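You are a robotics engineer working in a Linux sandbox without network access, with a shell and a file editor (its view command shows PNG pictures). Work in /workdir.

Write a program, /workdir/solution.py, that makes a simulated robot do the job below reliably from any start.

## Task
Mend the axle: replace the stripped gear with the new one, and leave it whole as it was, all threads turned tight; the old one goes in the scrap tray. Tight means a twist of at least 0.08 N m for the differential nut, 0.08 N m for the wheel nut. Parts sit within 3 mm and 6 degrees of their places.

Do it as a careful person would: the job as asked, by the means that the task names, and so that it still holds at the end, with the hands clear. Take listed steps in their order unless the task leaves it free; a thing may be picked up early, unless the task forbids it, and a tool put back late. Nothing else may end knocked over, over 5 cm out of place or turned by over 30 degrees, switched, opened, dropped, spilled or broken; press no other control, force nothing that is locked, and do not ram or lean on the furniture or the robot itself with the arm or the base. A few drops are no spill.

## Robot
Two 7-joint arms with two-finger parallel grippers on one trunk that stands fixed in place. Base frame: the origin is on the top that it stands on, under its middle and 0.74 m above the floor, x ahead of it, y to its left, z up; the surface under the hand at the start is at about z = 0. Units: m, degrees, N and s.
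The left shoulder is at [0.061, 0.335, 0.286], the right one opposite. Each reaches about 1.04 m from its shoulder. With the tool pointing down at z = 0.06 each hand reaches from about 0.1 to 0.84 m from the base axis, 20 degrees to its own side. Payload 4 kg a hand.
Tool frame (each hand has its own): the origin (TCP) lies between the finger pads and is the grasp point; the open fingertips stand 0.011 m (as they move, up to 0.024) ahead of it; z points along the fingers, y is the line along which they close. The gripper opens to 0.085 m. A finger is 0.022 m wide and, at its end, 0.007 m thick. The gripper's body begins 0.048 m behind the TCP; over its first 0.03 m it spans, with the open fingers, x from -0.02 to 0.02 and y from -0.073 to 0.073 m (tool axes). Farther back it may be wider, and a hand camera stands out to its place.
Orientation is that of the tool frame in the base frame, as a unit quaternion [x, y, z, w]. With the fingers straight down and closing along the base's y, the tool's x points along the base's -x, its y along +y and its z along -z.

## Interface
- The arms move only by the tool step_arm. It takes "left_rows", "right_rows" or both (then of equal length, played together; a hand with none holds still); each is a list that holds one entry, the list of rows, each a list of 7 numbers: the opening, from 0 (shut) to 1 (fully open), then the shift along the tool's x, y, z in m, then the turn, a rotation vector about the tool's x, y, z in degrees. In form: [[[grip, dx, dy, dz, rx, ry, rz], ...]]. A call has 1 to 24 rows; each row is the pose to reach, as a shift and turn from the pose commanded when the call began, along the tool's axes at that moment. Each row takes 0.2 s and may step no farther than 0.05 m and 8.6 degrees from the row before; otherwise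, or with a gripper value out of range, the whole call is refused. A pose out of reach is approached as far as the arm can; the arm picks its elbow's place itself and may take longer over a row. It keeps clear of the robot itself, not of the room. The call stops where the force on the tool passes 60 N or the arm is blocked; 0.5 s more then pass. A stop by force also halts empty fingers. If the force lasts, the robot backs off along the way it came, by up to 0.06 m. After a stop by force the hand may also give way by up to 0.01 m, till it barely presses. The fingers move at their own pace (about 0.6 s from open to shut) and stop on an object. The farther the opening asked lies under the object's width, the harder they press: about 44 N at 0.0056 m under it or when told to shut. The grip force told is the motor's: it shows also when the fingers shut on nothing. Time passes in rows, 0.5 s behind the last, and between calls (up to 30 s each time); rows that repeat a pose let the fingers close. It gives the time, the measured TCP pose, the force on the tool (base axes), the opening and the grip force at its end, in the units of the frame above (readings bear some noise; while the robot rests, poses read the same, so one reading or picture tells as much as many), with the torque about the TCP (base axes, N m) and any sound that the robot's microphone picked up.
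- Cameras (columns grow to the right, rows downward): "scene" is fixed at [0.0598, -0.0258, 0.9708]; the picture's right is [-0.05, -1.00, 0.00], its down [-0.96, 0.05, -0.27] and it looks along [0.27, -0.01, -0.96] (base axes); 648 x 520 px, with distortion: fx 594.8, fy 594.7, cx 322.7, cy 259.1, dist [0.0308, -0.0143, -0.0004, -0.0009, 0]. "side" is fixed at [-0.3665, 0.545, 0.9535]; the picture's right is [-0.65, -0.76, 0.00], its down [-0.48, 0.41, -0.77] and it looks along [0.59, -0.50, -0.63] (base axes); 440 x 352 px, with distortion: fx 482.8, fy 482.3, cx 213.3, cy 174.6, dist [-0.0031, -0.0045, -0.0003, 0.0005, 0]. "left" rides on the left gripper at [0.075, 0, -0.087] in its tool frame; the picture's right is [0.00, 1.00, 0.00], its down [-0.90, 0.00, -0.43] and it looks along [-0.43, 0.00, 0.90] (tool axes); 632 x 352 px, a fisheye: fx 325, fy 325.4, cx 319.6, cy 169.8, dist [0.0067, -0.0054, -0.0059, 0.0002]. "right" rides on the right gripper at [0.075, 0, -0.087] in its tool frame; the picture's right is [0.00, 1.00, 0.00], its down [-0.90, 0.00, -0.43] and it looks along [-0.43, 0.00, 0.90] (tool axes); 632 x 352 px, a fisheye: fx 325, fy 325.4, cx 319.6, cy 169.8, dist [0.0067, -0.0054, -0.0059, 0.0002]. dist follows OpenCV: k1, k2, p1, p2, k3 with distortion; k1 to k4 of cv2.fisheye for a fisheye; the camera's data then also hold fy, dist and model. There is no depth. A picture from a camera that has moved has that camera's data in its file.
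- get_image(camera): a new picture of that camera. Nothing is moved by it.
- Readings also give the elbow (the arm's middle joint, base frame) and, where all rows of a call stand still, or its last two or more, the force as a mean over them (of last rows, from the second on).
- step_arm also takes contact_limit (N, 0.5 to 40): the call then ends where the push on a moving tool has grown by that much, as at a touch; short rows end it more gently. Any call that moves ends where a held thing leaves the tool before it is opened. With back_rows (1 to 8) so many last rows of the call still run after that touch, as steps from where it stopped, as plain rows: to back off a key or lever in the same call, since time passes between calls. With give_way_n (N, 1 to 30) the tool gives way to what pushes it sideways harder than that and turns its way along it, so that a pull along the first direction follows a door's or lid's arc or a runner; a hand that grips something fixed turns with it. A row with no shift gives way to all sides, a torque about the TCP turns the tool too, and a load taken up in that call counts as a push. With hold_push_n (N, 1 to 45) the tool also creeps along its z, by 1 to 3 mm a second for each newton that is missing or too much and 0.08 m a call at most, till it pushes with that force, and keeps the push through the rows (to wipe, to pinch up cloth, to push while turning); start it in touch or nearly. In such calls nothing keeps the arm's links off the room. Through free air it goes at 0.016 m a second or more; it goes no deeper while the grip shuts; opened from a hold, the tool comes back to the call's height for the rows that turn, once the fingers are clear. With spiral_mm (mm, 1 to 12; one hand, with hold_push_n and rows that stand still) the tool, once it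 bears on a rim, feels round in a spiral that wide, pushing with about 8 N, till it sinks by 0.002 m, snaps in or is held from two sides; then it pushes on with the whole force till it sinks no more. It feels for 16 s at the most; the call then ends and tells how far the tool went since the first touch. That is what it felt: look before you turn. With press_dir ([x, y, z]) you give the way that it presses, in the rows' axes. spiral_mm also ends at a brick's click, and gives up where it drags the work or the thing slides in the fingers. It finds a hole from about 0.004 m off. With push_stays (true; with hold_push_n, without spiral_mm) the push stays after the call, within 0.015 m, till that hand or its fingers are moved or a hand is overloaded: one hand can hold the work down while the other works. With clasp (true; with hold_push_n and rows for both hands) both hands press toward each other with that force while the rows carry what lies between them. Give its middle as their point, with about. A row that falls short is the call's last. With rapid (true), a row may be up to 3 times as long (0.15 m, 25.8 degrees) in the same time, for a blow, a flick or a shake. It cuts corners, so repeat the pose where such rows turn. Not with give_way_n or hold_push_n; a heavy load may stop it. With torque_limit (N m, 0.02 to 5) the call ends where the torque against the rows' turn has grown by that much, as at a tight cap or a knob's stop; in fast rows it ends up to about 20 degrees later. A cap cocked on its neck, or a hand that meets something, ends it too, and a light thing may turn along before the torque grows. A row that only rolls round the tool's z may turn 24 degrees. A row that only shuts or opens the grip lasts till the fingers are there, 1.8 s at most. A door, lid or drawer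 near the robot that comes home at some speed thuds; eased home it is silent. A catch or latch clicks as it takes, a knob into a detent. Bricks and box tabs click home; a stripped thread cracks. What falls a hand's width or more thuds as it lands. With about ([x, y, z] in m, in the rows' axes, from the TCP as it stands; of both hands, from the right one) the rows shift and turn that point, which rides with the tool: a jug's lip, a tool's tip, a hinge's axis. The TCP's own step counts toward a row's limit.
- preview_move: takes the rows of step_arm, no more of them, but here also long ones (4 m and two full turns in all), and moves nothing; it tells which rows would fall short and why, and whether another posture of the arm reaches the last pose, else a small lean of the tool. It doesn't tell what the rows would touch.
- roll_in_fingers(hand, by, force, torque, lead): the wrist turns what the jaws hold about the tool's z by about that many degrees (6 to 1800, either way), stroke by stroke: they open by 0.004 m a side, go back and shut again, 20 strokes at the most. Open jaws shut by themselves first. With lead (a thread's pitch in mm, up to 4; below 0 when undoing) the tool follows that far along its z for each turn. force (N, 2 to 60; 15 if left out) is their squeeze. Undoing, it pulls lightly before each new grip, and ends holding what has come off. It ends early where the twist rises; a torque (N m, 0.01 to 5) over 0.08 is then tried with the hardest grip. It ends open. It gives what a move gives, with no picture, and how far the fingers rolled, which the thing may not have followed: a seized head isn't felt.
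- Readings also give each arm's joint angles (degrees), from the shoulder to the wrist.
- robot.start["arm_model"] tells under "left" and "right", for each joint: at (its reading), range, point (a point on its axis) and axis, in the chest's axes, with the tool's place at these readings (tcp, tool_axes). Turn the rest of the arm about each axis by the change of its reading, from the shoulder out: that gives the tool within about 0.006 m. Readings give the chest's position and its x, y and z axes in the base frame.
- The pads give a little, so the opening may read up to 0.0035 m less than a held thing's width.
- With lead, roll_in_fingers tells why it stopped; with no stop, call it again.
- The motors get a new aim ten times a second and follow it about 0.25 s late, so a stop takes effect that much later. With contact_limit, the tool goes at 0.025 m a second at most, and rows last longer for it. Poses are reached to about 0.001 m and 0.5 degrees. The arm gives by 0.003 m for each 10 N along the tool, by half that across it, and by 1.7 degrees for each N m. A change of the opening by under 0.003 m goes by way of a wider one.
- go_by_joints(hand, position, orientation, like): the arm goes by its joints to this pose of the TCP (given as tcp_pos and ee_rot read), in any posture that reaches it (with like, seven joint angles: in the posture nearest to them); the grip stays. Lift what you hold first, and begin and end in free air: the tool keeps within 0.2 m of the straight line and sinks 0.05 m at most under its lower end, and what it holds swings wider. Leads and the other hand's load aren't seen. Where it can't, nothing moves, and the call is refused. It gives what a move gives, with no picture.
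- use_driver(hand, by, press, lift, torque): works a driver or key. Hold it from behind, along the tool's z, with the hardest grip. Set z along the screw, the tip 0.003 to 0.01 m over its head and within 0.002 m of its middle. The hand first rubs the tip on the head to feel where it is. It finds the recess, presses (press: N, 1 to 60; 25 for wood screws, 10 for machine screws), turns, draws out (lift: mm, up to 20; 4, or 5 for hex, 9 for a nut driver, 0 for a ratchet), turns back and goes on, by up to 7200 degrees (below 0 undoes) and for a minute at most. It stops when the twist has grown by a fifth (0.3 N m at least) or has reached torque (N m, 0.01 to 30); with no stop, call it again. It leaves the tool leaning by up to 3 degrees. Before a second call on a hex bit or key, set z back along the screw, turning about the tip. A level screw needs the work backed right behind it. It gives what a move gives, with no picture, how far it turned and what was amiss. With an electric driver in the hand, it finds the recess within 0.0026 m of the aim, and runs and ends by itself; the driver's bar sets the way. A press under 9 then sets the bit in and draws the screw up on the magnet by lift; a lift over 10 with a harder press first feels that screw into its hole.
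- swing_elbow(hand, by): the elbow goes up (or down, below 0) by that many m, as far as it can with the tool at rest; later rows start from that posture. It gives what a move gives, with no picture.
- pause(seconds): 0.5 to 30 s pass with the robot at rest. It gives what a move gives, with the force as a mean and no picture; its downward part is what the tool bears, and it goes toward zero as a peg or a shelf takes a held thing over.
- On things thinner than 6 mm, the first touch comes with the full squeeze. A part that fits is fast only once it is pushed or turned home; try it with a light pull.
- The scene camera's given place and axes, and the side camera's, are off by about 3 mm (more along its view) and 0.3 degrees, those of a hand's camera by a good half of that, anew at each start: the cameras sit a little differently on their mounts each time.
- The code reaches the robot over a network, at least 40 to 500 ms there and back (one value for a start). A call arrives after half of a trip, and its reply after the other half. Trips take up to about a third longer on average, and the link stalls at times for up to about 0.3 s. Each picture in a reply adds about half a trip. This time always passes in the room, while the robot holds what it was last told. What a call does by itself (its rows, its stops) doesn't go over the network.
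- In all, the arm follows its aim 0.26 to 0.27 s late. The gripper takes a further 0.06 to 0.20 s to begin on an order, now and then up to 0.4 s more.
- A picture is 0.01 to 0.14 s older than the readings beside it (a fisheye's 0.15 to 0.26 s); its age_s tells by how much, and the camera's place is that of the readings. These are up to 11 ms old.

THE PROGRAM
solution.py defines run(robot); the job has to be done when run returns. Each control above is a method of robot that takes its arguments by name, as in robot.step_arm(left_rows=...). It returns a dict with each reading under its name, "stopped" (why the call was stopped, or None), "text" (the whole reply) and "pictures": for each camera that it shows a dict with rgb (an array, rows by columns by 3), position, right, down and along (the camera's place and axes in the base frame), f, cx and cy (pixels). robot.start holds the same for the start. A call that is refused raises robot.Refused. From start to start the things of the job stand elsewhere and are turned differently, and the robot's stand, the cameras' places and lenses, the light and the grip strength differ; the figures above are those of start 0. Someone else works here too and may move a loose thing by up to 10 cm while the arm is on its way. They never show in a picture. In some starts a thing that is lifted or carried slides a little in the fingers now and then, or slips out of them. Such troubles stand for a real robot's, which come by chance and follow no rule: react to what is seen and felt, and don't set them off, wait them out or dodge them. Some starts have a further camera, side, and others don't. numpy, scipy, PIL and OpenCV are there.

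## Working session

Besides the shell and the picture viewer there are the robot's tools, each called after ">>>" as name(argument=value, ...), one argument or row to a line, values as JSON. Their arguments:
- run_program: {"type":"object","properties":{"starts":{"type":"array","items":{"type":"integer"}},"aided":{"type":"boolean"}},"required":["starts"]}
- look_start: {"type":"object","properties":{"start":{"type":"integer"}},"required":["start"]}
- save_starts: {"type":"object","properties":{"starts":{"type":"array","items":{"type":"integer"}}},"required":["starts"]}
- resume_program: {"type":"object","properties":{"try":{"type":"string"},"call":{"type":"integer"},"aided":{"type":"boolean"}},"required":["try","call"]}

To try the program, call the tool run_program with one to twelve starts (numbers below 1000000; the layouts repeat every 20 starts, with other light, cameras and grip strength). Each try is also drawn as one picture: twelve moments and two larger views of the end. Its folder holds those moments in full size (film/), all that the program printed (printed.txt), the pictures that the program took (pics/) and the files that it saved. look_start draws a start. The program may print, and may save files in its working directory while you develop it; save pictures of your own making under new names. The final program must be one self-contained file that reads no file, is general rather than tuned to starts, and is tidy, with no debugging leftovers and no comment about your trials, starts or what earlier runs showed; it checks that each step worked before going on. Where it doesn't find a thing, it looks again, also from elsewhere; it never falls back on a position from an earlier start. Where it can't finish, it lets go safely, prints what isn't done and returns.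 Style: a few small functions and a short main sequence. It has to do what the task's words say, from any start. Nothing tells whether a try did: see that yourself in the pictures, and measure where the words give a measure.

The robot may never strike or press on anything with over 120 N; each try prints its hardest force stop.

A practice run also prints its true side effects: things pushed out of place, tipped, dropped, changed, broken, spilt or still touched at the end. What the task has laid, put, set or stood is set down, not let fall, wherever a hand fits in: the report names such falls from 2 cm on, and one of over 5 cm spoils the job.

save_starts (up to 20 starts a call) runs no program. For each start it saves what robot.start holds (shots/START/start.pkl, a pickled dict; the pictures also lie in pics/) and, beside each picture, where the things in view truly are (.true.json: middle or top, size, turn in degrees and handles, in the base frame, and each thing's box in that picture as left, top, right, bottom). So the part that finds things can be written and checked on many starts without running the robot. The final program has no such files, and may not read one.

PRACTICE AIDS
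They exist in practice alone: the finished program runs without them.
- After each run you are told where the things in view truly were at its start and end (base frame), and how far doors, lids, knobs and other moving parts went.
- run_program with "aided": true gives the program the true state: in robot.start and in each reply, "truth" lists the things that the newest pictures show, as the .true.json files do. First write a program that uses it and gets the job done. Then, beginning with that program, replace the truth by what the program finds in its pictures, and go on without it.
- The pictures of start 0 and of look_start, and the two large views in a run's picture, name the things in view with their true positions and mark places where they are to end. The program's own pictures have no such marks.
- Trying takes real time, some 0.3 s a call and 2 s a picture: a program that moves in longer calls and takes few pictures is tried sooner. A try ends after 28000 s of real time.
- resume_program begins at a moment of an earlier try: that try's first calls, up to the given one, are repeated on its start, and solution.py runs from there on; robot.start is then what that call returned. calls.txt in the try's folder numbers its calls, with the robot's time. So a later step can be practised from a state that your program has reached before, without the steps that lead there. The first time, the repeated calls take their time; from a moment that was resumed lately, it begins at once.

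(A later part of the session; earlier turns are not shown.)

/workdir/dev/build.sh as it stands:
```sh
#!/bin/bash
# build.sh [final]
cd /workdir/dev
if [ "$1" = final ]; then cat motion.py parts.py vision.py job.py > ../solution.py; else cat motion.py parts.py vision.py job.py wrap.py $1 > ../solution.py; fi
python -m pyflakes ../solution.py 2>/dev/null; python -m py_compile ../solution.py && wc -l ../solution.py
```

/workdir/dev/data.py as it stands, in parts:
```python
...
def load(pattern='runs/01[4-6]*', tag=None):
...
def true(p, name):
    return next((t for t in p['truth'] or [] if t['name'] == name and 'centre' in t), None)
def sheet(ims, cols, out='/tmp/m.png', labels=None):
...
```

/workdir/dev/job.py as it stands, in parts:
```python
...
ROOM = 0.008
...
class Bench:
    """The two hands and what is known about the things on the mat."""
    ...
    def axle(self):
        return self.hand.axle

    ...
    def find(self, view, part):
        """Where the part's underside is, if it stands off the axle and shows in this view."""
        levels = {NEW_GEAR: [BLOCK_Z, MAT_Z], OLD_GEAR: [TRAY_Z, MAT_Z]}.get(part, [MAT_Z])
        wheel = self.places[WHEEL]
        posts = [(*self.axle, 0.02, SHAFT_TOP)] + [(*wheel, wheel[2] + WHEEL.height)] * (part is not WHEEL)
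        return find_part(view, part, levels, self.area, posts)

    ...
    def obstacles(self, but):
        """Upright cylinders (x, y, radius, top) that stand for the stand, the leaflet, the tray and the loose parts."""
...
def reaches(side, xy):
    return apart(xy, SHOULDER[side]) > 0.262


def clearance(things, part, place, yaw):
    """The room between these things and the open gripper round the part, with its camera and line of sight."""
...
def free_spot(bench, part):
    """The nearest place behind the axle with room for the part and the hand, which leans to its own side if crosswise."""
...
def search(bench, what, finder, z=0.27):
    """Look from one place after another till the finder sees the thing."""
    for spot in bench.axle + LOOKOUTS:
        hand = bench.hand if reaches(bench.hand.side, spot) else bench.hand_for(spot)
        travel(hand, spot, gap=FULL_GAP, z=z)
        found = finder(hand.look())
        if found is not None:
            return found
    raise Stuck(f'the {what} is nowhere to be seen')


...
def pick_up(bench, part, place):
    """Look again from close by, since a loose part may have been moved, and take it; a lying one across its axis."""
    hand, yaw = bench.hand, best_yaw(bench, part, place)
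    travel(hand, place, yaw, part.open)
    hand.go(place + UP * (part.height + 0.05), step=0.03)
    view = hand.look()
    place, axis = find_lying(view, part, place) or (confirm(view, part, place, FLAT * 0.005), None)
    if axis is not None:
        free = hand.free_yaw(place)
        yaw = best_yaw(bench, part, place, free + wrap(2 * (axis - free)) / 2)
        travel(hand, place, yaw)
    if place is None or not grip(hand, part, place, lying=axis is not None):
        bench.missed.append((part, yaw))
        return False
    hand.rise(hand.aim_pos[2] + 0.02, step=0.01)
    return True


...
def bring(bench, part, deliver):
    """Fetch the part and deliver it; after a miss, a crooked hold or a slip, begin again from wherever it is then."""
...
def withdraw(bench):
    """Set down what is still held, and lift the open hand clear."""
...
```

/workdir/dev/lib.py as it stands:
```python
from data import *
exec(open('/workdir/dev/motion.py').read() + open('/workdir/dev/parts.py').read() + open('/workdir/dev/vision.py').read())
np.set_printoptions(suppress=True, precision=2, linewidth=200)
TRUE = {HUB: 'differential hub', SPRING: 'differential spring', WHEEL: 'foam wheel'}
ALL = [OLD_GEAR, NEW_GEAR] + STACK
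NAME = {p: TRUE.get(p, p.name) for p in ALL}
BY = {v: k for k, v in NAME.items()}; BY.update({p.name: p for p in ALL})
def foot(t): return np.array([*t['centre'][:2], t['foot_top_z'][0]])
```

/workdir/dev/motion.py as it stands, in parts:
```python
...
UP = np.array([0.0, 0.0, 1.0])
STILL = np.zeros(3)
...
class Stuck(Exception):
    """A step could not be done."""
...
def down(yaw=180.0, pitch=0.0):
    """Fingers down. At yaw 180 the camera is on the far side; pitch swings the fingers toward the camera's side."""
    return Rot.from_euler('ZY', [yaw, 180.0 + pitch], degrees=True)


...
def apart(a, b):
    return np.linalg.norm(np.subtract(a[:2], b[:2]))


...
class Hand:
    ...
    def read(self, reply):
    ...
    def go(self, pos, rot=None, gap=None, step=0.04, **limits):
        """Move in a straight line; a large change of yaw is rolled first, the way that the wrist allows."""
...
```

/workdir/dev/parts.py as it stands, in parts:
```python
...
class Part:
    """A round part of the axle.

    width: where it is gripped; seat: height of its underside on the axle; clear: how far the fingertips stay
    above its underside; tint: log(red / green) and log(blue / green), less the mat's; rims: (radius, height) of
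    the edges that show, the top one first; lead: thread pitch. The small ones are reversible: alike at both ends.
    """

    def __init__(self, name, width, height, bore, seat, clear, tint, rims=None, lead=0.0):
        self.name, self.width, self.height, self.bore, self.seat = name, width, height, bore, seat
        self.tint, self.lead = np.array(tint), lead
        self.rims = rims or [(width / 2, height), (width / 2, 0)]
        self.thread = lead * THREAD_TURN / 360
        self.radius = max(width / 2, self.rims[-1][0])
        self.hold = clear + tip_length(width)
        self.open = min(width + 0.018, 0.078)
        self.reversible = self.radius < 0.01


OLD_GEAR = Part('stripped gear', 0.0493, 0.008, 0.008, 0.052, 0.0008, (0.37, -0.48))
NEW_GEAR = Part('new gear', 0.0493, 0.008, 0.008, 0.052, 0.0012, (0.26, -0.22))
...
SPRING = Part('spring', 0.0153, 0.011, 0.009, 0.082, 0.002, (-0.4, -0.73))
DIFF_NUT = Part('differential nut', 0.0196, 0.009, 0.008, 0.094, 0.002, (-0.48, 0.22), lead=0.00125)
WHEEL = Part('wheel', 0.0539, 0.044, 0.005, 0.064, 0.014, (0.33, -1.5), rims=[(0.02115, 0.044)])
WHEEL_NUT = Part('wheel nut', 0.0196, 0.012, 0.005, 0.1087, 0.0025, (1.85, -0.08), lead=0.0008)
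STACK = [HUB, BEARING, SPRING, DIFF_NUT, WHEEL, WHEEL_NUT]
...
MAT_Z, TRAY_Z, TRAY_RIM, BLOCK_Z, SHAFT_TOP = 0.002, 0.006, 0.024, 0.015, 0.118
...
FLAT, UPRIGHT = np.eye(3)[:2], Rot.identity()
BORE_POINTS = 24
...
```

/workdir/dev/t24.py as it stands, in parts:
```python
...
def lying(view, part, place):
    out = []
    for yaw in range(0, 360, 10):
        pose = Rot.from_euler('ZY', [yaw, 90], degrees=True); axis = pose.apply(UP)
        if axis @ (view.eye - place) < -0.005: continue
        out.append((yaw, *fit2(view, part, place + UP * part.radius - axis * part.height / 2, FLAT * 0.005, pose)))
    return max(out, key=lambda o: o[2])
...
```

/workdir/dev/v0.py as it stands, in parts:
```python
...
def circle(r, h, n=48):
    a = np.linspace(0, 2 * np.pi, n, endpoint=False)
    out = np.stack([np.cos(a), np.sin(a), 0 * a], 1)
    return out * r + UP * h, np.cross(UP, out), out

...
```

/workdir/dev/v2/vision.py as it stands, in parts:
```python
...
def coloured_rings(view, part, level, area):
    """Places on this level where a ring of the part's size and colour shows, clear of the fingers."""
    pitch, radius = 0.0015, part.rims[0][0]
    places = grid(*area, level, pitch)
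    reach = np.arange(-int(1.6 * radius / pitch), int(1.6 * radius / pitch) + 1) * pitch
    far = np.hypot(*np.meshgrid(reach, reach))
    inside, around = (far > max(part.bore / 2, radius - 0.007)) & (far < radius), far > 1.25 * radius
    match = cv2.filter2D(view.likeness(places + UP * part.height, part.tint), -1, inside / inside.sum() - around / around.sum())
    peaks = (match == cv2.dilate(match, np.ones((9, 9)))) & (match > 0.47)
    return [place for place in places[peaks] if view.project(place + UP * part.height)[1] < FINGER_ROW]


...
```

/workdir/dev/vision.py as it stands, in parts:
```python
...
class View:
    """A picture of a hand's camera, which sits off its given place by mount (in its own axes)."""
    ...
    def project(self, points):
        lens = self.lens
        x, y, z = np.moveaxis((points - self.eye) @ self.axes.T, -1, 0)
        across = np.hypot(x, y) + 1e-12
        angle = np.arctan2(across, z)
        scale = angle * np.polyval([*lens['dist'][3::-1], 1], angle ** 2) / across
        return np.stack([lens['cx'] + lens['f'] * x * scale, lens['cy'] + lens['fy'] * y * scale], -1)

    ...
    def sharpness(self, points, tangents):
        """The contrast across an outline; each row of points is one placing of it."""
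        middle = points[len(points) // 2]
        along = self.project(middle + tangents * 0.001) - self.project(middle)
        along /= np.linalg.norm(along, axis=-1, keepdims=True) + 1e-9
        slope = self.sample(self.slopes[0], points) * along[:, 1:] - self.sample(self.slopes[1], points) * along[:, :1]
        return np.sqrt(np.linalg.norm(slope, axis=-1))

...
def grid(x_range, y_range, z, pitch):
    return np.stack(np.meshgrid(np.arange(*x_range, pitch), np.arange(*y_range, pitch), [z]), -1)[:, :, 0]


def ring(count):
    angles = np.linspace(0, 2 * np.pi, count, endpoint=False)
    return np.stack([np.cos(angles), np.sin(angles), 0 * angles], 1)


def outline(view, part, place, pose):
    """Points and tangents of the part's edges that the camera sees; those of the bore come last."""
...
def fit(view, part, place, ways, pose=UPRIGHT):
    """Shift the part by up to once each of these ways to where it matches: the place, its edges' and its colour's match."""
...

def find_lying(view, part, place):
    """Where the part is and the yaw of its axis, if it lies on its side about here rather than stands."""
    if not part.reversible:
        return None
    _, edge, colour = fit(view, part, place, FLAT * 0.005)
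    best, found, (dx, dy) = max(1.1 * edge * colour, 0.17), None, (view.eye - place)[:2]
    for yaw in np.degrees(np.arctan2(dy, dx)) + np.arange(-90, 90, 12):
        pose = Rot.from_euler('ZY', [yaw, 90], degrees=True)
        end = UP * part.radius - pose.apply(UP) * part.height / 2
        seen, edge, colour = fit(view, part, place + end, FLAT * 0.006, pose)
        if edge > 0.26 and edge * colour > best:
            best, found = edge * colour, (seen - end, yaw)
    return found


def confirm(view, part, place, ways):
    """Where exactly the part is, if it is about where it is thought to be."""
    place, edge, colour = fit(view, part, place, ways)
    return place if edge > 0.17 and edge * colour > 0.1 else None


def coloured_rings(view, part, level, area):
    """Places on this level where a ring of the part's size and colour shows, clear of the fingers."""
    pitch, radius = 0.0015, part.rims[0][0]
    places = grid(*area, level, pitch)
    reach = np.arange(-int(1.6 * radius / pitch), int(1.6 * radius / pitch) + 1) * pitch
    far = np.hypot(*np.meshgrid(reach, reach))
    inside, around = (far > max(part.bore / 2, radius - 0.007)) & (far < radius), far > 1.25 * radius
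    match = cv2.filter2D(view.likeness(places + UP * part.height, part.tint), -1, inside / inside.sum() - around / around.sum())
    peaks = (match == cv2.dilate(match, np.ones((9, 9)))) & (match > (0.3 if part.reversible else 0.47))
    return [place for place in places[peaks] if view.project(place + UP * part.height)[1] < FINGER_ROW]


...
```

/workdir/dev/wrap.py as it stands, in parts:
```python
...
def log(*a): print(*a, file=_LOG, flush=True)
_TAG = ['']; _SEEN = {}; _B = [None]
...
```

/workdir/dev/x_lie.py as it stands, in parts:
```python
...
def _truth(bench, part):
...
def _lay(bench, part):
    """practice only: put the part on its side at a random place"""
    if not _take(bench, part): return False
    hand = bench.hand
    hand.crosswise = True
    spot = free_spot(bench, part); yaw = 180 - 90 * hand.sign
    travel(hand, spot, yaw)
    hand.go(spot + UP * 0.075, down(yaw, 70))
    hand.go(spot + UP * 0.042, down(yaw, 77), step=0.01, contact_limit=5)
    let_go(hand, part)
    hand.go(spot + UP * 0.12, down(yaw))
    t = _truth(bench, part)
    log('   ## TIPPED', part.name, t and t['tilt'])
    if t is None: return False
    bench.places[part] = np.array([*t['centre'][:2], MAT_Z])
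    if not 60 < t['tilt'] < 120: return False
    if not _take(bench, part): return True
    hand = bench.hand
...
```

```bash
cd /workdir/dev; python - <<'EOF'
import re
def sub(f, a, b):
    s = open(f).read(); assert s.count(a) == 1, (f, a, s.count(a)); open(f, 'w').write(s.replace(a, b))
sub('vision.py', "(match > (0.3 if part.reversible else 0.47))", "(match > 0.47)")
sub('vision.py', "if not part.reversible:", "if not part.reversible or part.height < part.radius * 0.8:") if False else None
sub('vision.py', "if not part.reversible:", "if not part.may_lie:")
sub('parts.py', "self.reversible = self.radius < 0.01", "self.may_lie = self.radius < 0.01 and height > 0.008")
sub('parts.py', "The small ones are reversible: alike at both ends.", "The small, tall ones may come to lie on their side;\n    they work either way up.")
EOF
sed -n 1,25p parts.py; grep -n 'def free_spot' -A 22 job.py; grep -c LYING ../runs/034*/log.txt; grep -h -B3 LYING ../runs/034*/log.txt | grep -A3 'pick_up/look' | grep 'LYING' | wc -l; python - <<'EOF'
import glob, re
n = f = 0
for g in sorted(glob.glob('/workdir/runs/034*/log.txt')):
    L = open(g).read().split('\n')
    for i, l in enumerate(L):
        if 'pick_up/look' in l:
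            n += 1; j = i + 1
            while L[j].startswith('    '):
                if 'LYING' in L[j]: print(g[-16:-8], l[:60], L[j].strip())
                j += 1
print(n)
EOF
```

```text
# ---------------------------------------------------------------- the kit

THREAD_TURN = 2160.0


class Part:
    """A round part of the axle.

    width: where it is gripped; seat: height of its underside on the axle; clear: how far the fingertips stay
    above its underside; tint: log(red / green) and log(blue / green), less the mat's; rims: (radius, height) of
    the edges that show, the top one first; lead: thread pitch. The small, tall ones may come to lie on their side;
    they work either way up.
    """

    def __init__(self, name, width, height, bore, seat, clear, tint, rims=None, lead=0.0):
        self.name, self.width, self.height, self.bore, self.seat = name, width, height, bore, seat
        self.tint, self.lead = np.array(tint), lead
        self.rims = rims or [(width / 2, height), (width / 2, 0)]
        self.thread = lead * THREAD_TURN / 360
        self.radius = max(width / 2, self.rims[-1][0])
        self.hold = clear + tip_length(width)
        self.open = min(width + 0.018, 0.078)
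        self.may_lie = self.radius < 0.01 and height > 0.008
97:def free_spot(bench, part):
98-    """The nearest place behind the axle with room for the part and the hand, which leans to its own side if crosswise."""
99-    hand, things = bench.hand, bench.obstacles(part)
100-    choices, margin, wrist = ([180], [90, 135, 225]), 0.018, [-0.005, 0, 0]
101-    if hand.crosswise:
102-        things = np.vstack([things - np.outer(things[:, 3], [0, hand.sign * far, 0, 0]) for far in np.linspace(0, 3, 9)])
103-        choices, margin, wrist = ([180 - 90 * hand.sign],), 0.032, [0, 0.25 * hand.sign, 0]
104-    spots = grid((0.09, 0.17), (-0.26, 0.27), MAT_Z, 0.005).reshape(-1, 3)
105-    spots = spots[np.argsort(np.hypot(spots[:, 0] * 1.5, spots[:, 1]))] + [*bench.axle, 0]
106-    for yaws in choices:
107-        for spot in spots:
108-            gap = np.min(np.linalg.norm(things[:, :2] - spot[:2], axis=1) - things[:, 2]) - part.radius
109-            if (gap > margin and apart(spot, bench.tray[0]) > 0.06
110-                    and reaches('left', spot - [0.005, 0, 0]) and reaches(hand.side, spot + wrist)
111-                    and any(clearance(things, part, spot, yaw) > ROOM + 0.003 for yaw in yaws)):
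112-                return spot
113-    raise Stuck(f'there is no free place for the {part.name}')
114-
115-
116-def travel(hand, xy, yaw=180.0, gap=None, z=TRAVEL_Z):
117-    """Up to a height that clears the axle, then across."""
118-    if hand.pos[2] < TRAVEL_Z - 0.005:
119-        hand.rise(TRAVEL_Z)
../runs/034_start146/log.txt:0
../runs/034_start147/log.txt:2
../runs/034_start148/log.txt:0
../runs/034_start149/log.txt:9
../runs/034_start150/log.txt:9
../runs/034_start151/log.txt:6
../runs/034_start152/log.txt:0
../runs/034_start153/log.txt:4
../runs/034_start154/log.txt:1
../runs/034_start155/log.txt:1
../runs/034_start156/log.txt:9
../runs/034_start157/log.txt:5
22
start149 194 t391 _lay/_take/fetch/pick_up/look PIC left spring LYING spring [425.5 196.8   2. ] 32
start149 219 t424 _lay/_take/fetch/pick_up/look PIC left spring LYING spring [419.7 293.3   2. ] 89
start149 254 t472 fetch/pick_up/look PIC left spring LYING spring [245.  138.4   2. ] 9
start149 370 t645 _lay/_take/fetch/pick_up/look PIC left spring LYING spring [485.8 174.7   2. ] 168
start150 175 t393 _lay/_take/fetch/pick_up/look PIC left spring LYING spring [376.4 142.    2. ] 33
start150 218 t461 _lay/_take/fetch/pick_up/look PIC left spring LYING spring [428.5 172.    2. ] 13
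start150 265 t533 _lay/_take/fetch/pick_up/look PIC left spring LYING spring [427.4 172.7   2. ] 24
start150 309 t591 _lay/_take/fetch/pick_up/look PIC left spring LYING spring [454.  198.6   2. ] 25
start150 334 t626 _lay/_take/fetch/pick_up/look PIC left spring LYING spring [372.7 232.    2. ] 85
start150 356 t658 fetch/pick_up/look PIC left spring LYING spring [ 312.8 -132.5    2. ] 151
start151 198 t467 _lay/_take/fetch/pick_up/look PIC left spring LYING spring [ 402.7 -163.2    2. ] 89
start151 236 t528 fetch/pick_up/look PIC left spring LYING spring [ 224.1 -116.6    2. ] 26
start153 231 t456 _lay/_take/fetch/pick_up/look PIC left wheel nut LYING wheel nut [358.9 205.4   2. ] 125
start153 261 t496 fetch/pick_up/look PIC left wheel nut LYING wheel nut [275.6  63.3   2. ] 72
start156 202 t418 _lay/_take/fetch/pick_up/look PIC left wheel nut LYING wheel nut [329.   46.7   2. ] 130
start156 247 t481 _lay/_take/fetch/pick_up/look PIC left spring LYING spring [325.2 240.8   2. ] 68
start156 274 t529 _lay/_take/fetch/pick_up/look PIC right spring LYING spring [309.  254.1   2. ] 127
start156 314 t588 fetch/pick_up/look PIC left spring LYING spring [216.4 119.    2. ] 119
start157 185 t400 _lay/_take/fetch/pick_up/look PIC left spring LYING spring [375.3 150.1   2. ] 34
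start157 231 t467 _lay/_take/fetch/pick_up/look PIC left spring LYING spring [434.1 181.1   2. ] 2
start157 266 t517 _lay/_take/fetch/pick_up/look PIC left spring LYING spring [439.2 176.    2. ] 180
start157 301 t563 _lay/_take/fetch/pick_up/look PIC left spring LYING spring [439.7 175.1   2. ] 1
93
```

```bash
cd /workdir/dev; cat > t30.py <<'EOF'
from lib import *
rows = pickle.load(open('/tmp/lying.pkl', 'rb'))
ids = sorted({(r[3], r[2]) for r in rows if r[0] == 'wheel nut' and not r[1] and r[1] is not None and r[6] > 0.26 and r[5] > 0.17})
print(len(ids))
for run, i in ids:
    s, n = i.split(':'); p = pickle.load(open(f'/workdir/runs/{run}_start{s}/p{n}.pkl', 'rb'))
    view = View(p['pic'], p['mount']); axle = p['axle']
    cands = coloured_rings(view, WHEEL_NUT, MAT_Z, axle[:, None] + [[-0.16, 0.23], [-0.38, 0.32]])
    for r in rows:
        if r[0] == 'wheel nut' and r[2] == i and r[3] == run and not r[1] and r[1] is not None and any(apart((c[:2] - axle), r[4] / 1e3) < 0.003 for c in cands):
            print(i, r[4], np.round(r[5:], 2), true(p, 'wheel nut') and np.round((np.array(true(p, 'wheel nut')['centre']) - [*axle, 0]) * 1e3))
EOF
time python t30.py
```

```text
286
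40:236 [ -46. -230.] [0.21 0.27 0.76 0.22 0.85] [89. -1.  8.]
48:188 [  62. -176.] [0.   0.18 0.75 0.16 0.74] [89. -0.  8.]
48:188 [  52. -134.] [0.2  0.26 0.77 0.13 0.7 ] [89. -0.  8.]
48:379 [  44. -171.] [0.16 0.22 0.74 0.17 0.72] [89. -0.  8.]
48:401 [  41. -171.] [0.22 0.34 0.65 0.23 0.62] [89. -0.  8.]
50:370 [  89. -212.] [0.24 0.28 0.86 0.23 0.62] [90.  0.  8.]
50:370 [ 161. -204.] [0.2  0.29 0.69 0.23 0.78] [90.  0.  8.]
149:320 [ 61. -44.] [0.25 0.28 0.88 0.23 0.77] None
157:227 [  86. -191.] [0.24 0.29 0.82 0.19 0.52] [110. 264.   8.]
157:297 [  89. -197.] [0.27 0.35 0.75 0.23 0.7 ] [110. 264.   8.]
real	0m34.095s
user	0m30.480s
sys	0m4.660s
```

```bash
cd /workdir/dev; cat > t31.py <<'EOF'
from lib import *
def lying_fit(view, part, place):
    out = []
    dx, dy = (view.eye - place)[:2]
    for yaw in np.degrees(np.arctan2(dy, dx)) + np.arange(-90, 90, 12):
        pose = Rot.from_euler('ZY', [yaw, 90], degrees=True)
        end = UP * part.radius - pose.apply(UP) * part.height / 2
        seen, edge, colour = fit(view, part, place + end, FLAT * 0.006, pose)
        out.append((edge * colour, edge, colour, yaw, tuple(seen)))
    return max(out)
ims = []; labels = []
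for s, n in [(149, 194), (149, 219), (149, 254), (149, 370), (150, 175), (150, 218), (150, 334), (150, 356), (157, 185), (157, 231), (156, 202), (156, 247), (156, 274), (156, 314), (153, 231), (153, 261)]:
    p = pickle.load(open(f'/workdir/runs/034_start{s}/p{n:03d}.pkl', 'rb'))
    part = BY[p['tag']]; view = View(p['pic'], p['mount']); tcp = np.array(p['r'][p['cam'] + '_tcp_pos'])
    place = np.array([*tcp[:2], MAT_Z]); t = true(p, NAME[part])
    up = fit(view, part, place, FLAT * 0.005); ly = lying_fit(view, part, place)
    print(s, n, part.name, t and t['tilt'], np.round(up[1:], 2), np.round(ly[:4], 2), round(ly[0] / up[1] / up[2], 2))
    u, v = view.project(place + UP * 0.006).astype(int)
    im = cv2.resize(p['pic']['rgb'][v - 40:v + 40, u - 40:u + 40], None, fx=3, fy=3, interpolation=cv2.INTER_CUBIC).copy()
    for pts, col in ((outline(view, part, up[0], UPRIGHT)[0], (255, 255, 0)), (outline(view, part, np.array(ly[4]), Rot.from_euler('ZY', [ly[3], 90], degrees=True))[0], (255, 0, 255))):
        for q in view.project(pts)[::2]:
            cv2.circle(im, (int((q[0] - u + 40.5) * 3), int((q[1] - v + 40.5) * 3)), 1, col, -1)
    ims.append(im[::-1, ::-1]); labels.append(f'{s}:{n} {t and t["tilt"]}')
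sheet(ims, 4, '/tmp/m.png', labels)
EOF
python t31.py
```

```text
149 194 spring 0 [0.4  0.31] [ 0.21  0.35  0.62 32.87] 1.74
149 219 spring 90 [0.28 0.8 ] [  0.34   0.38   0.9  -90.12] 1.52
149 254 spring 90 [0.31 0.77] [0.34 0.4  0.87 8.09] 1.45
149 370 spring 0 [0.34 0.62] [  0.25   0.31   0.8  -11.96] 1.18
150 175 spring 0 [0.41 0.3 ] [ 0.19  0.31  0.6  33.28] 1.52
150 218 spring 180 [0.36 0.44] [   0.27    0.38    0.7  -167.34] 1.7
150 334 spring 90 [0.39 0.79] [  0.43   0.51   0.84 -95.02] 1.39
150 356 spring 90 [0.23 0.79] [  0.44   0.47   0.93 -29.56] 2.42
157 185 spring 0 [0.37 0.42] [ 0.21  0.33  0.64 33.72] 1.39
157 231 spring 180 [0.37 0.37] [   0.18    0.31    0.59 -179.51] 1.35
156 202 wheel nut 2 [0.18 0.42] [   0.22    0.22    0.98 -121.08] 2.89
156 247 spring 180 [0.44 0.34] [   0.17    0.29    0.57 -111.63] 1.14
156 274 spring 90 [0.25 0.79] [  0.32   0.37   0.85 -54.31] 1.65
156 314 spring 90 [0.24 0.7 ] [  0.32   0.38   0.84 119.75] 1.88
153 231 wheel nut 90 [0.35 0.75] [  0.42   0.45   0.93 -43.51] 1.6
153 261 wheel nut 90 [0.31 0.87] [ 0.4   0.48  0.83 70.72] 1.47
```

View /tmp/m.png

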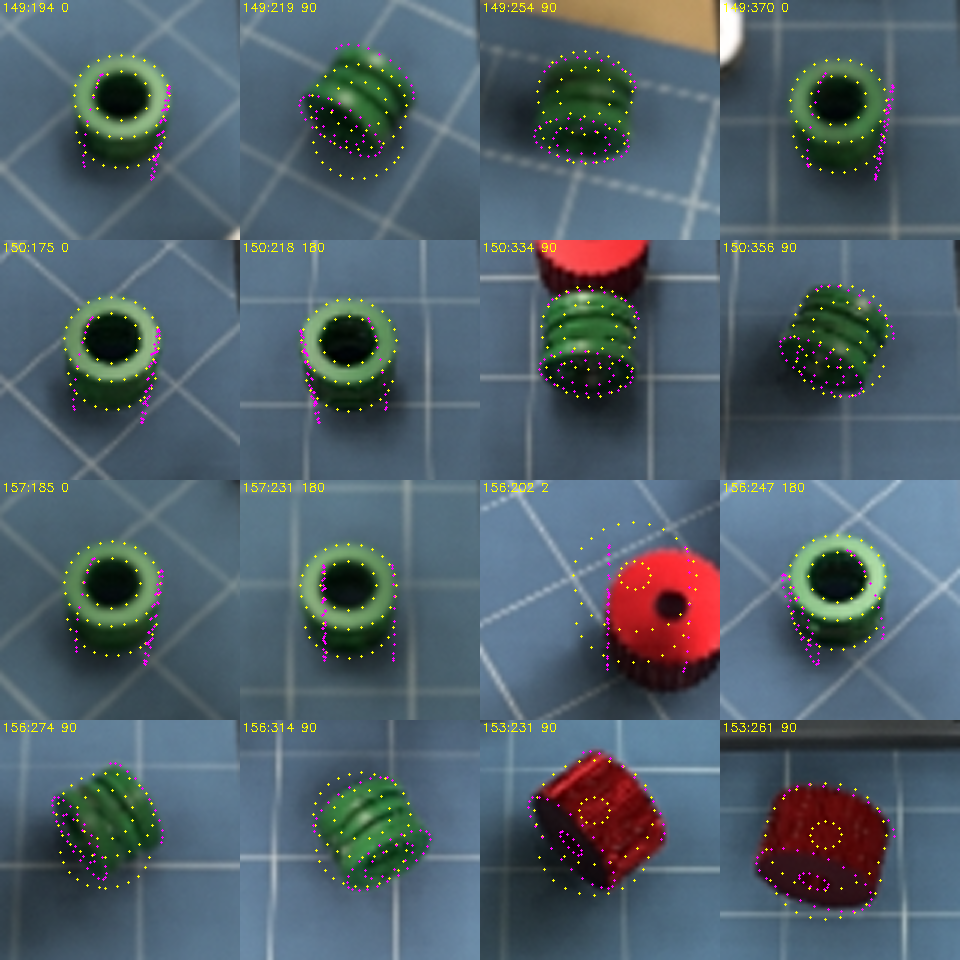

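```bash
cd /workdir/dev; cat > t32.py <<'EOF'
from lib import *
rows = []
def bore(view, part, place):
    rim = ring(BORE_POINTS)
    return view.sharpness((place + UP * part.height + rim * part.bore / 2)[None], np.cross(UP, rim))[0]
for pat in ('runs/02[3-9]*', 'runs/03[0-4]*'):
  for p in load(pat, lambda t: t in ('spring', 'wheel nut', 'differential nut')):
    if not p['who'].endswith('pick_up/look') or p.get('mount') is None: continue
    part = BY[p['tag']]; view = View(p['pic'], p['mount']); tcp = np.array(p['r'][p['cam'] + '_tcp_pos'])
    place = np.array([*tcp[:2], MAT_Z]); t = true(p, NAME[part])
    if tcp[2] > 0.09: continue
    up = fit(view, part, place, FLAT * 0.012)
    b = bore(view, part, up[0])
    rows.append((part.name, p['run'][:3] + '/' + p['id'], t and t['tilt'], t and round(apart(t['centre'], place) * 1e3), up[1], up[2], np.percentile(b, 25), np.median(b)))
pickle.dump(rows, open('/tmp/bore.pkl', 'wb'))
for name in ('spring', 'wheel nut', 'differential nut'):
    R = [r for r in rows if r[0] == name]
    U = sorted([r for r in R if r[2] is not None and (r[2] < 10 or r[2] > 170)], key=lambda r: r[6])
    L = sorted([r for r in R if r[2] is not None and 10 <= r[2] <= 170], key=lambda r: -r[6])
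    N = sorted([r for r in R if r[2] is None], key=lambda r: r[6])
    print('==', name, len(U), len(L), len(N))
    for k, X in (('U', U[:6]), ('L', L[:6]), ('N', N[:14])):
        for r in X: print('  ', k, r[1:4], np.round(r[4:], 2))
EOF
time python t32.py
```

```text
== spring 108 29 2
   U ('023/9:280', 0, 0) [0.22 0.58 0.29 0.52]
   U ('034/154:266', 0, 2) [0.37 0.87 0.46 0.57]
   U ('023/9:272', 0, 3) [0.15 0.64 0.46 0.49]
   U ('034/152:225', 180, 2) [0.37 0.79 0.46 0.56]
   U ('023/26:265', 0, 65) [0.31 0.91 0.53 0.57]
   U ('034/154:225', 180, 2) [0.37 0.81 0.57 0.6 ]
   L ('030/43:192', 147, 0) [0.24 0.86 0.46 0.6 ]
   L ('030/48:516', 90, 4) [0.3  0.76 0.35 0.41]
   L ('030/44:450', 90, 2) [0.27 0.6  0.33 0.47]
   L ('034/149:219', 90, 2) [0.29 0.79 0.31 0.34]
   L ('030/48:496', 90, 2) [0.3  0.75 0.3  0.39]
   L ('030/48:473', 90, 2) [0.3  0.8  0.29 0.32]
   N ('034/149:278', None, None) [0.39 0.93 0.64 0.66]
   N ('034/149:323', None, None) [0.39 0.9  0.64 0.68]
== wheel nut 77 3 1
   U ('030/47:615', 0, 53) [0.17 0.02 0.06 0.07]
   U ('028/16:094', 0, 73) [0.14 0.02 0.07 0.09]
   U ('030/45:395', 0, 0) [0.46 0.91 0.37 0.44]
   U ('030/41:064', 0, 0) [0.48 0.91 0.37 0.4 ]
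   U ('026/4:371', 0, 2) [0.48 0.91 0.38 0.39]
   U ('023/26:362', 0, 1) [0.46 0.92 0.39 0.42]
   L ('030/45:065', 21, 1) [0.27 0.87 0.51 0.54]
   L ('034/153:231', 90, 1) [0.33 0.74 0.27 0.34]
   L ('034/153:261', 90, 5) [0.3  0.87 0.19 0.23]
   N ('034/149:300', None, None) [0.47 0.9  0.41 0.42]
== differential nut 79 3 0
   U ('034/152:247', 0, 3) [0.4  0.87 0.46 0.54]
   U ('030/45:327', 0, 3) [0.37 0.8  0.47 0.53]
   U ('030/43:430', 0, 2) [0.42 0.78 0.51 0.53]
   U ('031/115:303', 0, 70) [0.4  0.56 0.51 0.56]
   U ('023/19:297', 0, 1) [0.45 0.73 0.53 0.54]
   U ('026/4:295', 0, 1) [0.42 0.78 0.53 0.56]
   L ('030/40:478', 90, 5) [0.28 0.59 0.3  0.49]
   L ('030/40:452', 90, 2) [0.23 0.71 0.24 0.29]
   L ('030/40:489', 90, 4) [0.26 0.68 0.17 0.23]
real	1m30.982s
user	1m12.539s
sys	0m21.613s
```

```bash
cd /workdir/dev; cat > t33.py <<'EOF'
from lib import *
import multiprocessing as mp
cv2.setNumThreads(1)
def lying_fit(view, part, place):
    out = [(0, 0, 0)]
    dx, dy = (view.eye - place)[:2]
    for yaw in np.degrees(np.arctan2(dy, dx)) + np.arange(-90, 90, 12):
        pose = Rot.from_euler('ZY', [yaw, 90], degrees=True)
        end = UP * part.radius - pose.apply(UP) * part.height / 2
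        seen, edge, colour = fit(view, part, place + end, FLAT * 0.006, pose)
        if colour > 0.5: out.append((edge * colour, edge, colour, yaw))
    return max(out)
def one(r):
    run, i = r[1].split('/'); s, n = i.split(':')
    p = pickle.load(open(f'/workdir/runs/{run}_start{s}/p{n}.pkl', 'rb'))
    part = BY[p['tag']]; view = View(p['pic'], p['mount']); tcp = np.array(p['r'][p['cam'] + '_tcp_pos'])
    return r + tuple(lying_fit(view, part, np.array([*tcp[:2], MAT_Z]))[:3])
if __name__ == '__main__':
    rows = mp.Pool(2).map(one, pickle.load(open('/tmp/bore.pkl', 'rb')))
    pickle.dump(rows, open('/tmp/bore2.pkl', 'wb'))
    for name in ('spring', 'wheel nut', 'differential nut'):
        R = [r for r in rows if r[0] == name]
        key = lambda r: r[9] / r[4]
        U = sorted([r for r in R if r[2] is None or (r[2] < 10 or r[2] > 170)], key=key)[::-1]
        L = sorted([r for r in R if r[2] is not None and 10 <= r[2] <= 170], key=key)
        print('==', name, len(U), len(L))
        for k, X in (('U', U[:7]), ('L', L[:8])):
            for r in X: print('  ', k, r[1:4], 'up', np.round(r[4:6], 2), 'bore', np.round(r[6], 2), 'ly', np.round(r[9:], 2), 'ratio', round(key(r), 2))
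EOF
time OMP_NUM_THREADS=1 OPENBLAS_NUM_THREADS=1 python t33.py
```

```text
== spring 110 29
   U ('023/9:272', 0, 3) up [0.15 0.64] bore 0.46 ly [0.19 0.5 ] ratio 1.32
   U ('034/150:218', 180, 2) up [0.36 0.44] bore 0.88 ly [0.38 0.7 ] ratio 1.07
   U ('031/117:275', 0, 1) up [0.34 0.9 ] bore 0.68 ly [0.35 0.76] ratio 1.04
   U ('032/127:300', 0, 2) up [0.33 0.95] bore 0.66 ly [0.34 0.87] ratio 1.03
   U ('023/0:256', 0, 1) up [0.35 0.95] bore 0.61 ly [0.36 0.81] ratio 1.03
   U ('026/15:297', 0, 2) up [0.32 0.92] bore 0.67 ly [0.33 0.82] ratio 1.03
   U ('030/42:374', 0, 2) up [0.35 0.9 ] bore 0.67 ly [0.35 0.83] ratio 1.0
   L ('030/43:192', 147, 0) up [0.24 0.86] bore 0.46 ly [0.23 0.72] ratio 0.97
   L ('030/48:261', 90, 3) up [0.2  0.62] bore 0.24 ly [0.24 0.9 ] ratio 1.25
   L ('030/44:374', 90, 2) up [0.25 0.51] bore 0.23 ly [0.31 0.86] ratio 1.27
   L ('034/149:254', 90, 1) up [0.31 0.8 ] bore 0.21 ly [0.4  0.87] ratio 1.28
   L ('030/48:496', 90, 2) up [0.3  0.75] bore 0.3 ly [0.38 0.87] ratio 1.28
   L ('030/48:516', 90, 4) up [0.3  0.76] bore 0.35 ly [0.39 0.85] ratio 1.3
   L ('030/44:385', 90, 2) up [0.25 0.48] bore 0.25 ly [0.33 0.79] ratio 1.3
   L ('034/150:334', 90, 3) up [0.39 0.79] bore 0.26 ly [0.51 0.84] ratio 1.31
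== wheel nut 78 3
   U ('023/5:394', 0, 2) up [0.48 0.89] bore 0.47 ly [0.34 0.87] ratio 0.69
   U ('031/115:383', 0, 3) up [0.46 0.87] bore 0.45 ly [0.32 0.86] ratio 0.69
   U ('023/18:348', 0, 1) up [0.48 0.89] bore 0.44 ly [0.33 0.88] ratio 0.68
   U ('026/19:382', 0, 1) up [0.47 0.9 ] bore 0.43 ly [0.32 0.88] ratio 0.68
   U ('030/45:395', 0, 0) up [0.46 0.91] bore 0.37 ly [0.31 0.89] ratio 0.68
   U ('030/51:586', 0, 3) up [0.49 0.91] bore 0.43 ly [0.33 0.89] ratio 0.67
   U ('030/42:067', 180, 1) up [0.47 0.86] bore 0.44 ly [0.32 0.87] ratio 0.67
   L ('030/45:065', 21, 1) up [0.27 0.87] bore 0.51 ly [0.32 0.84] ratio 1.16
   L ('034/153:231', 90, 1) up [0.33 0.74] bore 0.27 ly [0.45 0.93] ratio 1.35
   L ('034/153:261', 90, 5) up [0.3  0.87] bore 0.19 ly [0.48 0.83] ratio 1.6
== differential nut 79 3
   U ('023/9:301', 0, 2) up [0.42 0.87] bore 0.6 ly [0.32 0.8 ] ratio 0.77
   U ('030/45:327', 0, 3) up [0.37 0.8 ] bore 0.47 ly [0.27 0.79] ratio 0.74
   U ('023/36:306', 0, 1) up [0.42 0.86] bore 0.55 ly [0.3  0.83] ratio 0.72
   U ('032/126:328', 0, 2) up [0.42 0.83] bore 0.57 ly [0.31 0.72] ratio 0.72
   U ('031/114:290', 0, 1) up [0.42 0.85] bore 0.57 ly [0.29 0.81] ratio 0.69
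   U ('030/47:508', 0, 3) up [0.42 0.92] bore 0.61 ly [0.29 0.87] ratio 0.68
   U ('031/113:385', 0, 4) up [0.4  0.78] bore 0.59 ly [0.27 0.81] ratio 0.68
   L ('030/40:489', 90, 4) up [0.26 0.68] bore 0.17 ly [0.39 0.64] ratio 1.52
   L ('030/40:478', 90, 5) up [0.28 0.59] bore 0.3 ly [0.47 0.75] ratio 1.68
   L ('030/40:452', 90, 2) up [0.23 0.71] bore 0.24 ly [0.5  0.78] ratio 2.11
real	2m1.830s
user	3m39.399s
sys	0m8.210s
```

```bash
cd /workdir/dev; python - <<'EOF'
def sub(f, a, b):
    s = open(f).read(); assert s.count(a) == 1, (f, a, s.count(a)); open(f, 'w').write(s.replace(a, b))
s = open('vision.py').read(); v2 = open('v2/vision.py').read()
def block(s, name):
    i = s.index('def ' + name + '('); j = s.index('\n\n\n', i); return s[i:j]
sub('vision.py', block(s, 'find_part'), block(v2, 'find_part'))
sub('vision.py', block(s, 'find_lying'), '''def find_lying(view, part, place):
    """Where the part is and the yaw of its axis, if it lies on its side about here rather than stands."""
    dx, dy = (view.eye - place)[:2]
    matches = []
    for yaw in np.degrees(np.arctan2(dy, dx)) + np.arange(-90, 90, 12):
        pose = Rot.from_euler('ZY', [yaw, 90], degrees=True)
        end = UP * part.radius - pose.apply(UP) * part.height / 2
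        seen, edge, colour = fit(view, part, place + end, FLAT * 0.006, pose)
        matches.append((edge * colour, edge, seen - end, yaw))
    match, edge, seen, yaw = max(matches, key=lambda match: match[0])
    standing = fit(view, part, place, FLAT * 0.012)[1]
    return (seen, yaw) if match > 0.17 and edge > max(0.26, 1.17 * standing) else None''')
sub('job.py', "    place, axis = find_lying(view, part, place) or (confirm(view, part, place, FLAT * 0.005), None)\n",
"    lying = find_lying(view, part, place) if part.may_lie else None\n    place, axis = lying or (confirm(view, part, place, FLAT * 0.005), None)\n")
sub('job.py', "    if axis is not None:\n", "    if lying:\n")
sub('job.py', "lying=axis is not None):", "bool(lying)):")
s = open('job.py').read()
sub('job.py', block(s, 'free_spot'), '''def free_spot(bench, part):
    """The nearest place behind the axle with room for the part and the hand, which leans to its own side if crosswise."""
    hand, things = bench.hand, bench.obstacles(part)
    choices, wrist, shadows = ([180], [90, 135, 225]), STILL, things
    if hand.crosswise:
        choices, wrist = ([180 - 90 * hand.sign],), [0, 0.25 * hand.sign, 0]
        shadows = np.vstack([things + np.outer(things[:, 3], [0, -hand.sign * far, 0.4, 0]) for far in np.linspace(0, 2.5, 9)])
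    spots = grid((0.09, 0.17), (-0.26, 0.27), MAT_Z, 0.005).reshape(-1, 3)
    spots = spots[np.argsort(np.hypot(spots[:, 0] * 1.5, spots[:, 1]))] + [*bench.axle, 0]
    for yaws in choices:
        for spot in spots:
            gap = np.min(np.linalg.norm(shadows[:, :2] - spot[:2], axis=1) - shadows[:, 2]) - part.radius
            if (gap > 0.018 and apart(spot, bench.tray[0]) > 0.06
                    and reaches('left', spot - [0.005, 0, 0]) and reaches(hand.side, spot + wrist)
                    and any(clearance(things, part, spot, yaw) > ROOM + 0.003 for yaw in yaws)):
                return spot
    raise Stuck(f'there is no free place for the {part.name}')''')
sub('job.py', '''    hand = bench.hand
    try:
        if hand.load and (apart''', '''    hand = bench.hand
    hand.crosswise = False
    try:
        if hand.load and (apart''')
EOF
diff v2/job.py job.py; diff v2/motion.py motion.py; ls ../shots | head -30
```

```text
86c86
< def best_yaw(bench, part, place):
---
> def best_yaw(bench, part, place, usual=180.0):
93,94c93,94
<         return room - 0.002 * np.sum(np.abs(wrap(2 * (missed - yaw))) < 70), -abs(yaw - 180)
<     return max((yaw for yaw in 180 + np.arange(-165, 181, 15) if abs(wrap(yaw - free)) < 150), key=merit)
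---
>         return room - 0.002 * np.sum(np.abs(wrap(2 * (missed - yaw))) < 70), -abs(yaw - usual)
>     return max((yaw for yaw in usual + np.arange(-165, 181, 15) if abs(wrap(yaw - free)) < 150), key=merit)
98,99c98,103
<     """The place on the mat behind the axle that is nearest to it and has room for the part and the fingers."""
<     things = bench.obstacles(part)
---
>     """The nearest place behind the axle with room for the part and the hand, which leans to its own side if crosswise."""
>     hand, things = bench.hand, bench.obstacles(part)
>     choices, wrist, shadows = ([180], [90, 135, 225]), STILL, things
>     if hand.crosswise:
>         choices, wrist = ([180 - 90 * hand.sign],), [0, 0.25 * hand.sign, 0]
>         shadows = np.vstack([things + np.outer(things[:, 3], [0, -hand.sign * far, 0.4, 0]) for far in np.linspace(0, 2.5, 9)])
102c106
<     for yaws in ([180], [90, 135, 225]):
---
>     for yaws in choices:
104c108
<             gap = np.min(np.linalg.norm(things[:, :2] - spot[:2], axis=1) - things[:, 2]) - part.radius
---
>             gap = np.min(np.linalg.norm(shadows[:, :2] - spot[:2], axis=1) - shadows[:, 2]) - part.radius
106c110
<                     and all(reaches(side, spot - [0.005, 0, 0]) for side in ('left', bench.hand.side))
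---
>                     and reaches('left', spot - [0.005, 0, 0]) and reaches(hand.side, spot + wrist)
176c180
< def grip(hand, part, place):
---
> def grip(hand, part, place, lying=False):
178a183
>     least, most = (part.height, np.hypot(part.height, part.width)) if lying else (part.width, 2 * part.radius)
186,187c191,192
<     hand.set_gap(part.squeeze)
<     if not part.width - 0.003 < hand.gap < 2 * part.radius + 0.0015:
---
>     hand.set_gap(least - SQUEEZE)
>     if not least - 0.003 < hand.gap < most + 0.0015:
190a196
>     hand.span, hand.crosswise = least, lying
264c270
<     """Look again from close by, since a loose part may have been moved, and take it."""
---
>     """Look again from close by, since a loose part may have been moved, and take it; a lying one across its axis."""
268,269c274,281
<     place = confirm(hand.look(), part, place, FLAT * 0.005)
<     if place is None or not grip(hand, part, place):
---
>     view = hand.look()
>     lying = find_lying(view, part, place) if part.may_lie else None
>     place, axis = lying or (confirm(view, part, place, FLAT * 0.005), None)
>     if lying:
>         free = hand.free_yaw(place)
>         yaw = best_yaw(bench, part, place, free + wrap(2 * (axis - free)) / 2)
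>         travel(hand, place, yaw)
>     if place is None or not grip(hand, part, place, bool(lying)):
300c312
<     """Lower the held part till it bears, let go and see that it stands there."""
---
>     """Lower the held part till it bears, let go and see that it stands; one held crosswise is tipped onto its end."""
302,303c314,317
<     goal = place + UP * part.hold
<     hand.go(goal + UP * 0.018, step=0.03)
---
>     yaw = yaw_of(hand.aim_rot)
>     rot = down(yaw, LEAN if hand.crosswise else 0.0)
>     goal = place + UP * part.hold - rot.apply(UP * (part.hold - part.radius)) * [1, 1, 0]
>     hand.go(goal + UP * 0.018, rot, step=0.03)
311c325
<     hand.go(place + UP * (part.height + 0.06), step=0.03)
---
>     hand.go(place + UP * (part.height + 0.06), down(yaw), step=0.03)
318a333
>     hand = bench.hand
321,322c336,337
<         travel(bench.hand, spot, best_yaw(bench, part, spot))
<         view = bench.hand.look()
---
>         travel(hand, spot, 180 - 90 * hand.sign if hand.crosswise else best_yaw(bench, part, spot))
>         view = hand.look()
395c410
<     done = turn(hand, nut, STROKE, nut.squeeze, hold_push_n=3)
---
>     done = turn(hand, nut, STROKE, nut.width - SQUEEZE, hold_push_n=3)
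433c448,449
<             if fetch(bench, part) and bench.hand.gap < part.width + 0.0015 and deliver(bench, part):
---
>             held_well = fetch(bench, part) and not bench.hand.crosswise and bench.hand.gap < part.width + 0.0015
>             if held_well and deliver(bench, part):
445a462
>     hand.crosswise = False
11c11
< SHUT, FULL_GAP = 0.0, 0.085
---
> SHUT, FULL_GAP, SQUEEZE = 0.0, 0.085, 0.008
59,60c59,60
<         self.robot, self.side = robot, side
<         self.load, self.offset = None, STILL
---
>         self.robot, self.side, self.sign = robot, side, np.sign(SHOULDER[side][1])
>         self.load, self.offset, self.span, self.crosswise = None, STILL, 0.0, False
96c96
<         if self.load and (self.gap < self.load.width - 0.005 or 'left the tool' in (self.stopped or '')):
---
>         if self.load and (self.gap < self.span - 0.005 or 'left the tool' in (self.stopped or '')):
107c107
<         joint = self.joints[6] * (-1 if self.side == 'left' else 1)
---
>         joint = -self.sign * self.joints[6]
146d145
<         sign = -1 if self.side == 'left' else 1
148c147
<         like = np.array([sign * (free - 180), 10, 0, 90, 0, 80, sign * wrap(yaw_of(rot) - free)])
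---
>         like = np.array([self.sign * (180 - free), 10, 0, 90, 0, 80, self.sign * wrap(free - yaw_of(rot))])
0
1
10
11
12
13
14
15
16
17
18
19
2
20
21
22
23
24
25
26
27
28
29
3
30
31
32
33
34
35
```

```bash
cd /workdir/dev; cat > t34.py <<'EOF'
from lib import *
import json, types
exec(open('/workdir/dev/job.py').read())
bad = 0; n = 0
for s in range(20):
    T = {}
    for f in glob.glob(f'/workdir/shots/{s}/**/*.true.json', recursive=True):
        d = json.load(open(f))
        for t in (d if isinstance(d, list) else d.get('things', d)):
            if 'centre' in t: T[t['name']] = t
    if 'foam wheel' not in T or 'scrap tray' not in T or 'new gear' not in T: print(s, 'missing', list(T)[:5]); continue
    b = Bench.__new__(Bench); axle = np.array(T['foam wheel']['centre'][:2])
    b.hand = types.SimpleNamespace(axle=axle, side='left', sign=1, crosswise=False)
    b.tray = (np.array(T['scrap tray']['centre'][:2]), T['scrap tray']['yaw']); b.clutter = []
    b.places = {p: np.array([*axle, p.seat]) for p in [OLD_GEAR] + STACK}
    b.places[NEW_GEAR] = foot(T['new gear']); b.block = b.places[NEW_GEAR][:2]
    out = []
    for part in reversed(STACK):
        if part.may_lie:
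            for side in ('left', 'right'):
                b.hand.side, b.hand.sign, b.hand.crosswise = side, (1 if side == 'left' else -1), True
                try: out.append(f'{part.name[:4]}{side[0]} {np.round((free_spot(b, part)[:2] - axle) * 1e3).astype(int)}')
                except Stuck: out.append(f'{part.name[:4]}{side[0]} NONE'); bad += 1
                n += 1
        b.hand.side, b.hand.sign, b.hand.crosswise = 'left', 1, False
        b.places[part] = free_spot(b, part)
    print(s, np.round(axle, 2), *out)
print(bad, n)
EOF
python t34.py
```

```text
0 [ 0.28 -0.01] wheel [105 -65] wheer [105  65] diffl [115  40] diffr [  90 -140] spril [115  85] sprir [  90 -140]
1 [ 0.23 -0.01] wheel [115  10] wheer [110  70] diffl [ 95 155] diffr [  90 -220] spril [135 145] sprir [  90 -215]
2 [ 0.28 -0.01] wheel [105 -65] wheer [105  65] diffl [115  40] diffr [110 125] spril [115  85] sprir [105 120]
3 missing ['new gear', 'foam wheel', 'wheel nut', 'stripped gear', 'leaflet']
4 [0.28 0.04] wheel [105 -65] wheer [105  65] diffl [115  40] diffr [  90 -140] spril [115  85] sprir [  90 -140]
5 [0.28 0.04] wheel [105 -65] wheer [105  65] diffl [115  40] diffr [  90 -140] spril [115  85] sprir [  90 -140]
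6 [0.23 0.04] wheel [105 -65] wheer [105  65] diffl [115  40] diffr [  90 -140] spril [115  85] sprir [  90 -140]
7 [0.23 0.04] wheel [105 -65] wheer [105  65] diffl [115  40] diffr [  90 -140] spril [115  85] sprir [  90 -140]
8 [ 0.28 -0.01] wheel [115   0] wheer [105  65] diffl [ 95 140] diffr [  90 -225] spril [ 95 140] sprir [  90 -225]
9 [0.33 0.04] wheel [115   0] wheer [105  65] diffl [ 95 145] diffr [  90 -210] spril [ 95 145] sprir [  90 -205]
10 [ 0.28 -0.01] wheel [115   0] wheer [105  65] diffl [ 95 140] diffr [  90 -255] spril [ 95 140] sprir [  95 -250]
11 [ 0.28 -0.01] wheel [105 -65] wheer [105  65] diffl [115  40] diffr [110 125] spril [115  85] sprir [105 120]
12 [0.23 0.04] wheel [105 -65] wheer [105  65] diffl [115  40] diffr [110 125] spril [115  85] sprir [105 120]
13 [ 0.28 -0.01] wheel [105 -65] wheer [105  65] diffl [ 95 140] diffr [115 -40] spril [ 90 140] sprir [115 -85]
14 [ 0.23 -0.01] wheel [105 -65] wheer [105  65] diffl [ 95 140] diffr [125 -35] spril [ 95 140] sprir [135 -25]
15 [0.18 0.04] wheel [110 -80] wheer [105  65] diffl [140   0] diffr [110 125] spril [140   0] sprir [105 120]
16 [0.23 0.04] wheel [115   0] wheer [105  65] diffl [ 95 140] diffr [140   0] spril [ 95 140] sprir [140   0]
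17 [ 0.28 -0.01] wheel [115   0] wheer [105  65] diffl [ 95 140] diffr [  90 -240] spril [ 95 140] sprir [  90 -240]
18 [ 0.28 -0.01] wheel [115   0] wheer [105  65] diffl [ 95 155] diffr [  90 -200] spril [ 95 155] sprir [  90 -200]
19 [0.13 0.04] wheel [150 -95] wheer [110  65] diffl [150 -95] diffr [160   0] spril [150 -95] sprir [160   0]
0 114
```

```bash
cd /workdir/dev; python - <<'EOF'
s = open('x_lie.py').read()
s = s.replace('''    hand.go(spot + UP * 0.075, down(yaw, 70))
    hand.go(spot + UP * 0.042, down(yaw, 77), step=0.01, contact_limit=5)
''', '''    hand.go(spot + UP * 0.06, down(yaw, 68))
    hand.go(spot + UP * 0.018, step=0.005, contact_limit=3)
    log('   ## LOW', round(hand.pos[2] * 1e3))
''')
i = s.index('    for part in reversed(STACK):')
s = s[:i] + '''    for part, tests in ((WHEEL_NUT, 1), (WHEEL, 0), (DIFF_NUT, 1), (SPRING, 4)):
        bring(bench, part, park)
        for _ in range(tests):
            log('==== lay', part.name); _TAG[0] = part.name
            try:
                if _lay(bench, part):
                    n = robot.n
                    bring(bench, part, park)
                    t = _truth(bench, part)
                    log('   ## RESULT', part.name, 'tilt', t and t['tilt'], 'calls', robot.n - n)
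            except (Stuck, robot.Refused, Dropped) as trouble:
                print('STUCK', part.name, repr(trouble)); log('   ## STUCK', part.name, repr(trouble))
                withdraw(bench)
    withdraw(bench)
'''
open('x_lie.py', 'w').write(s)
EOF
./build.sh x_lie.py
```

```text
1022 ../solution.py
```

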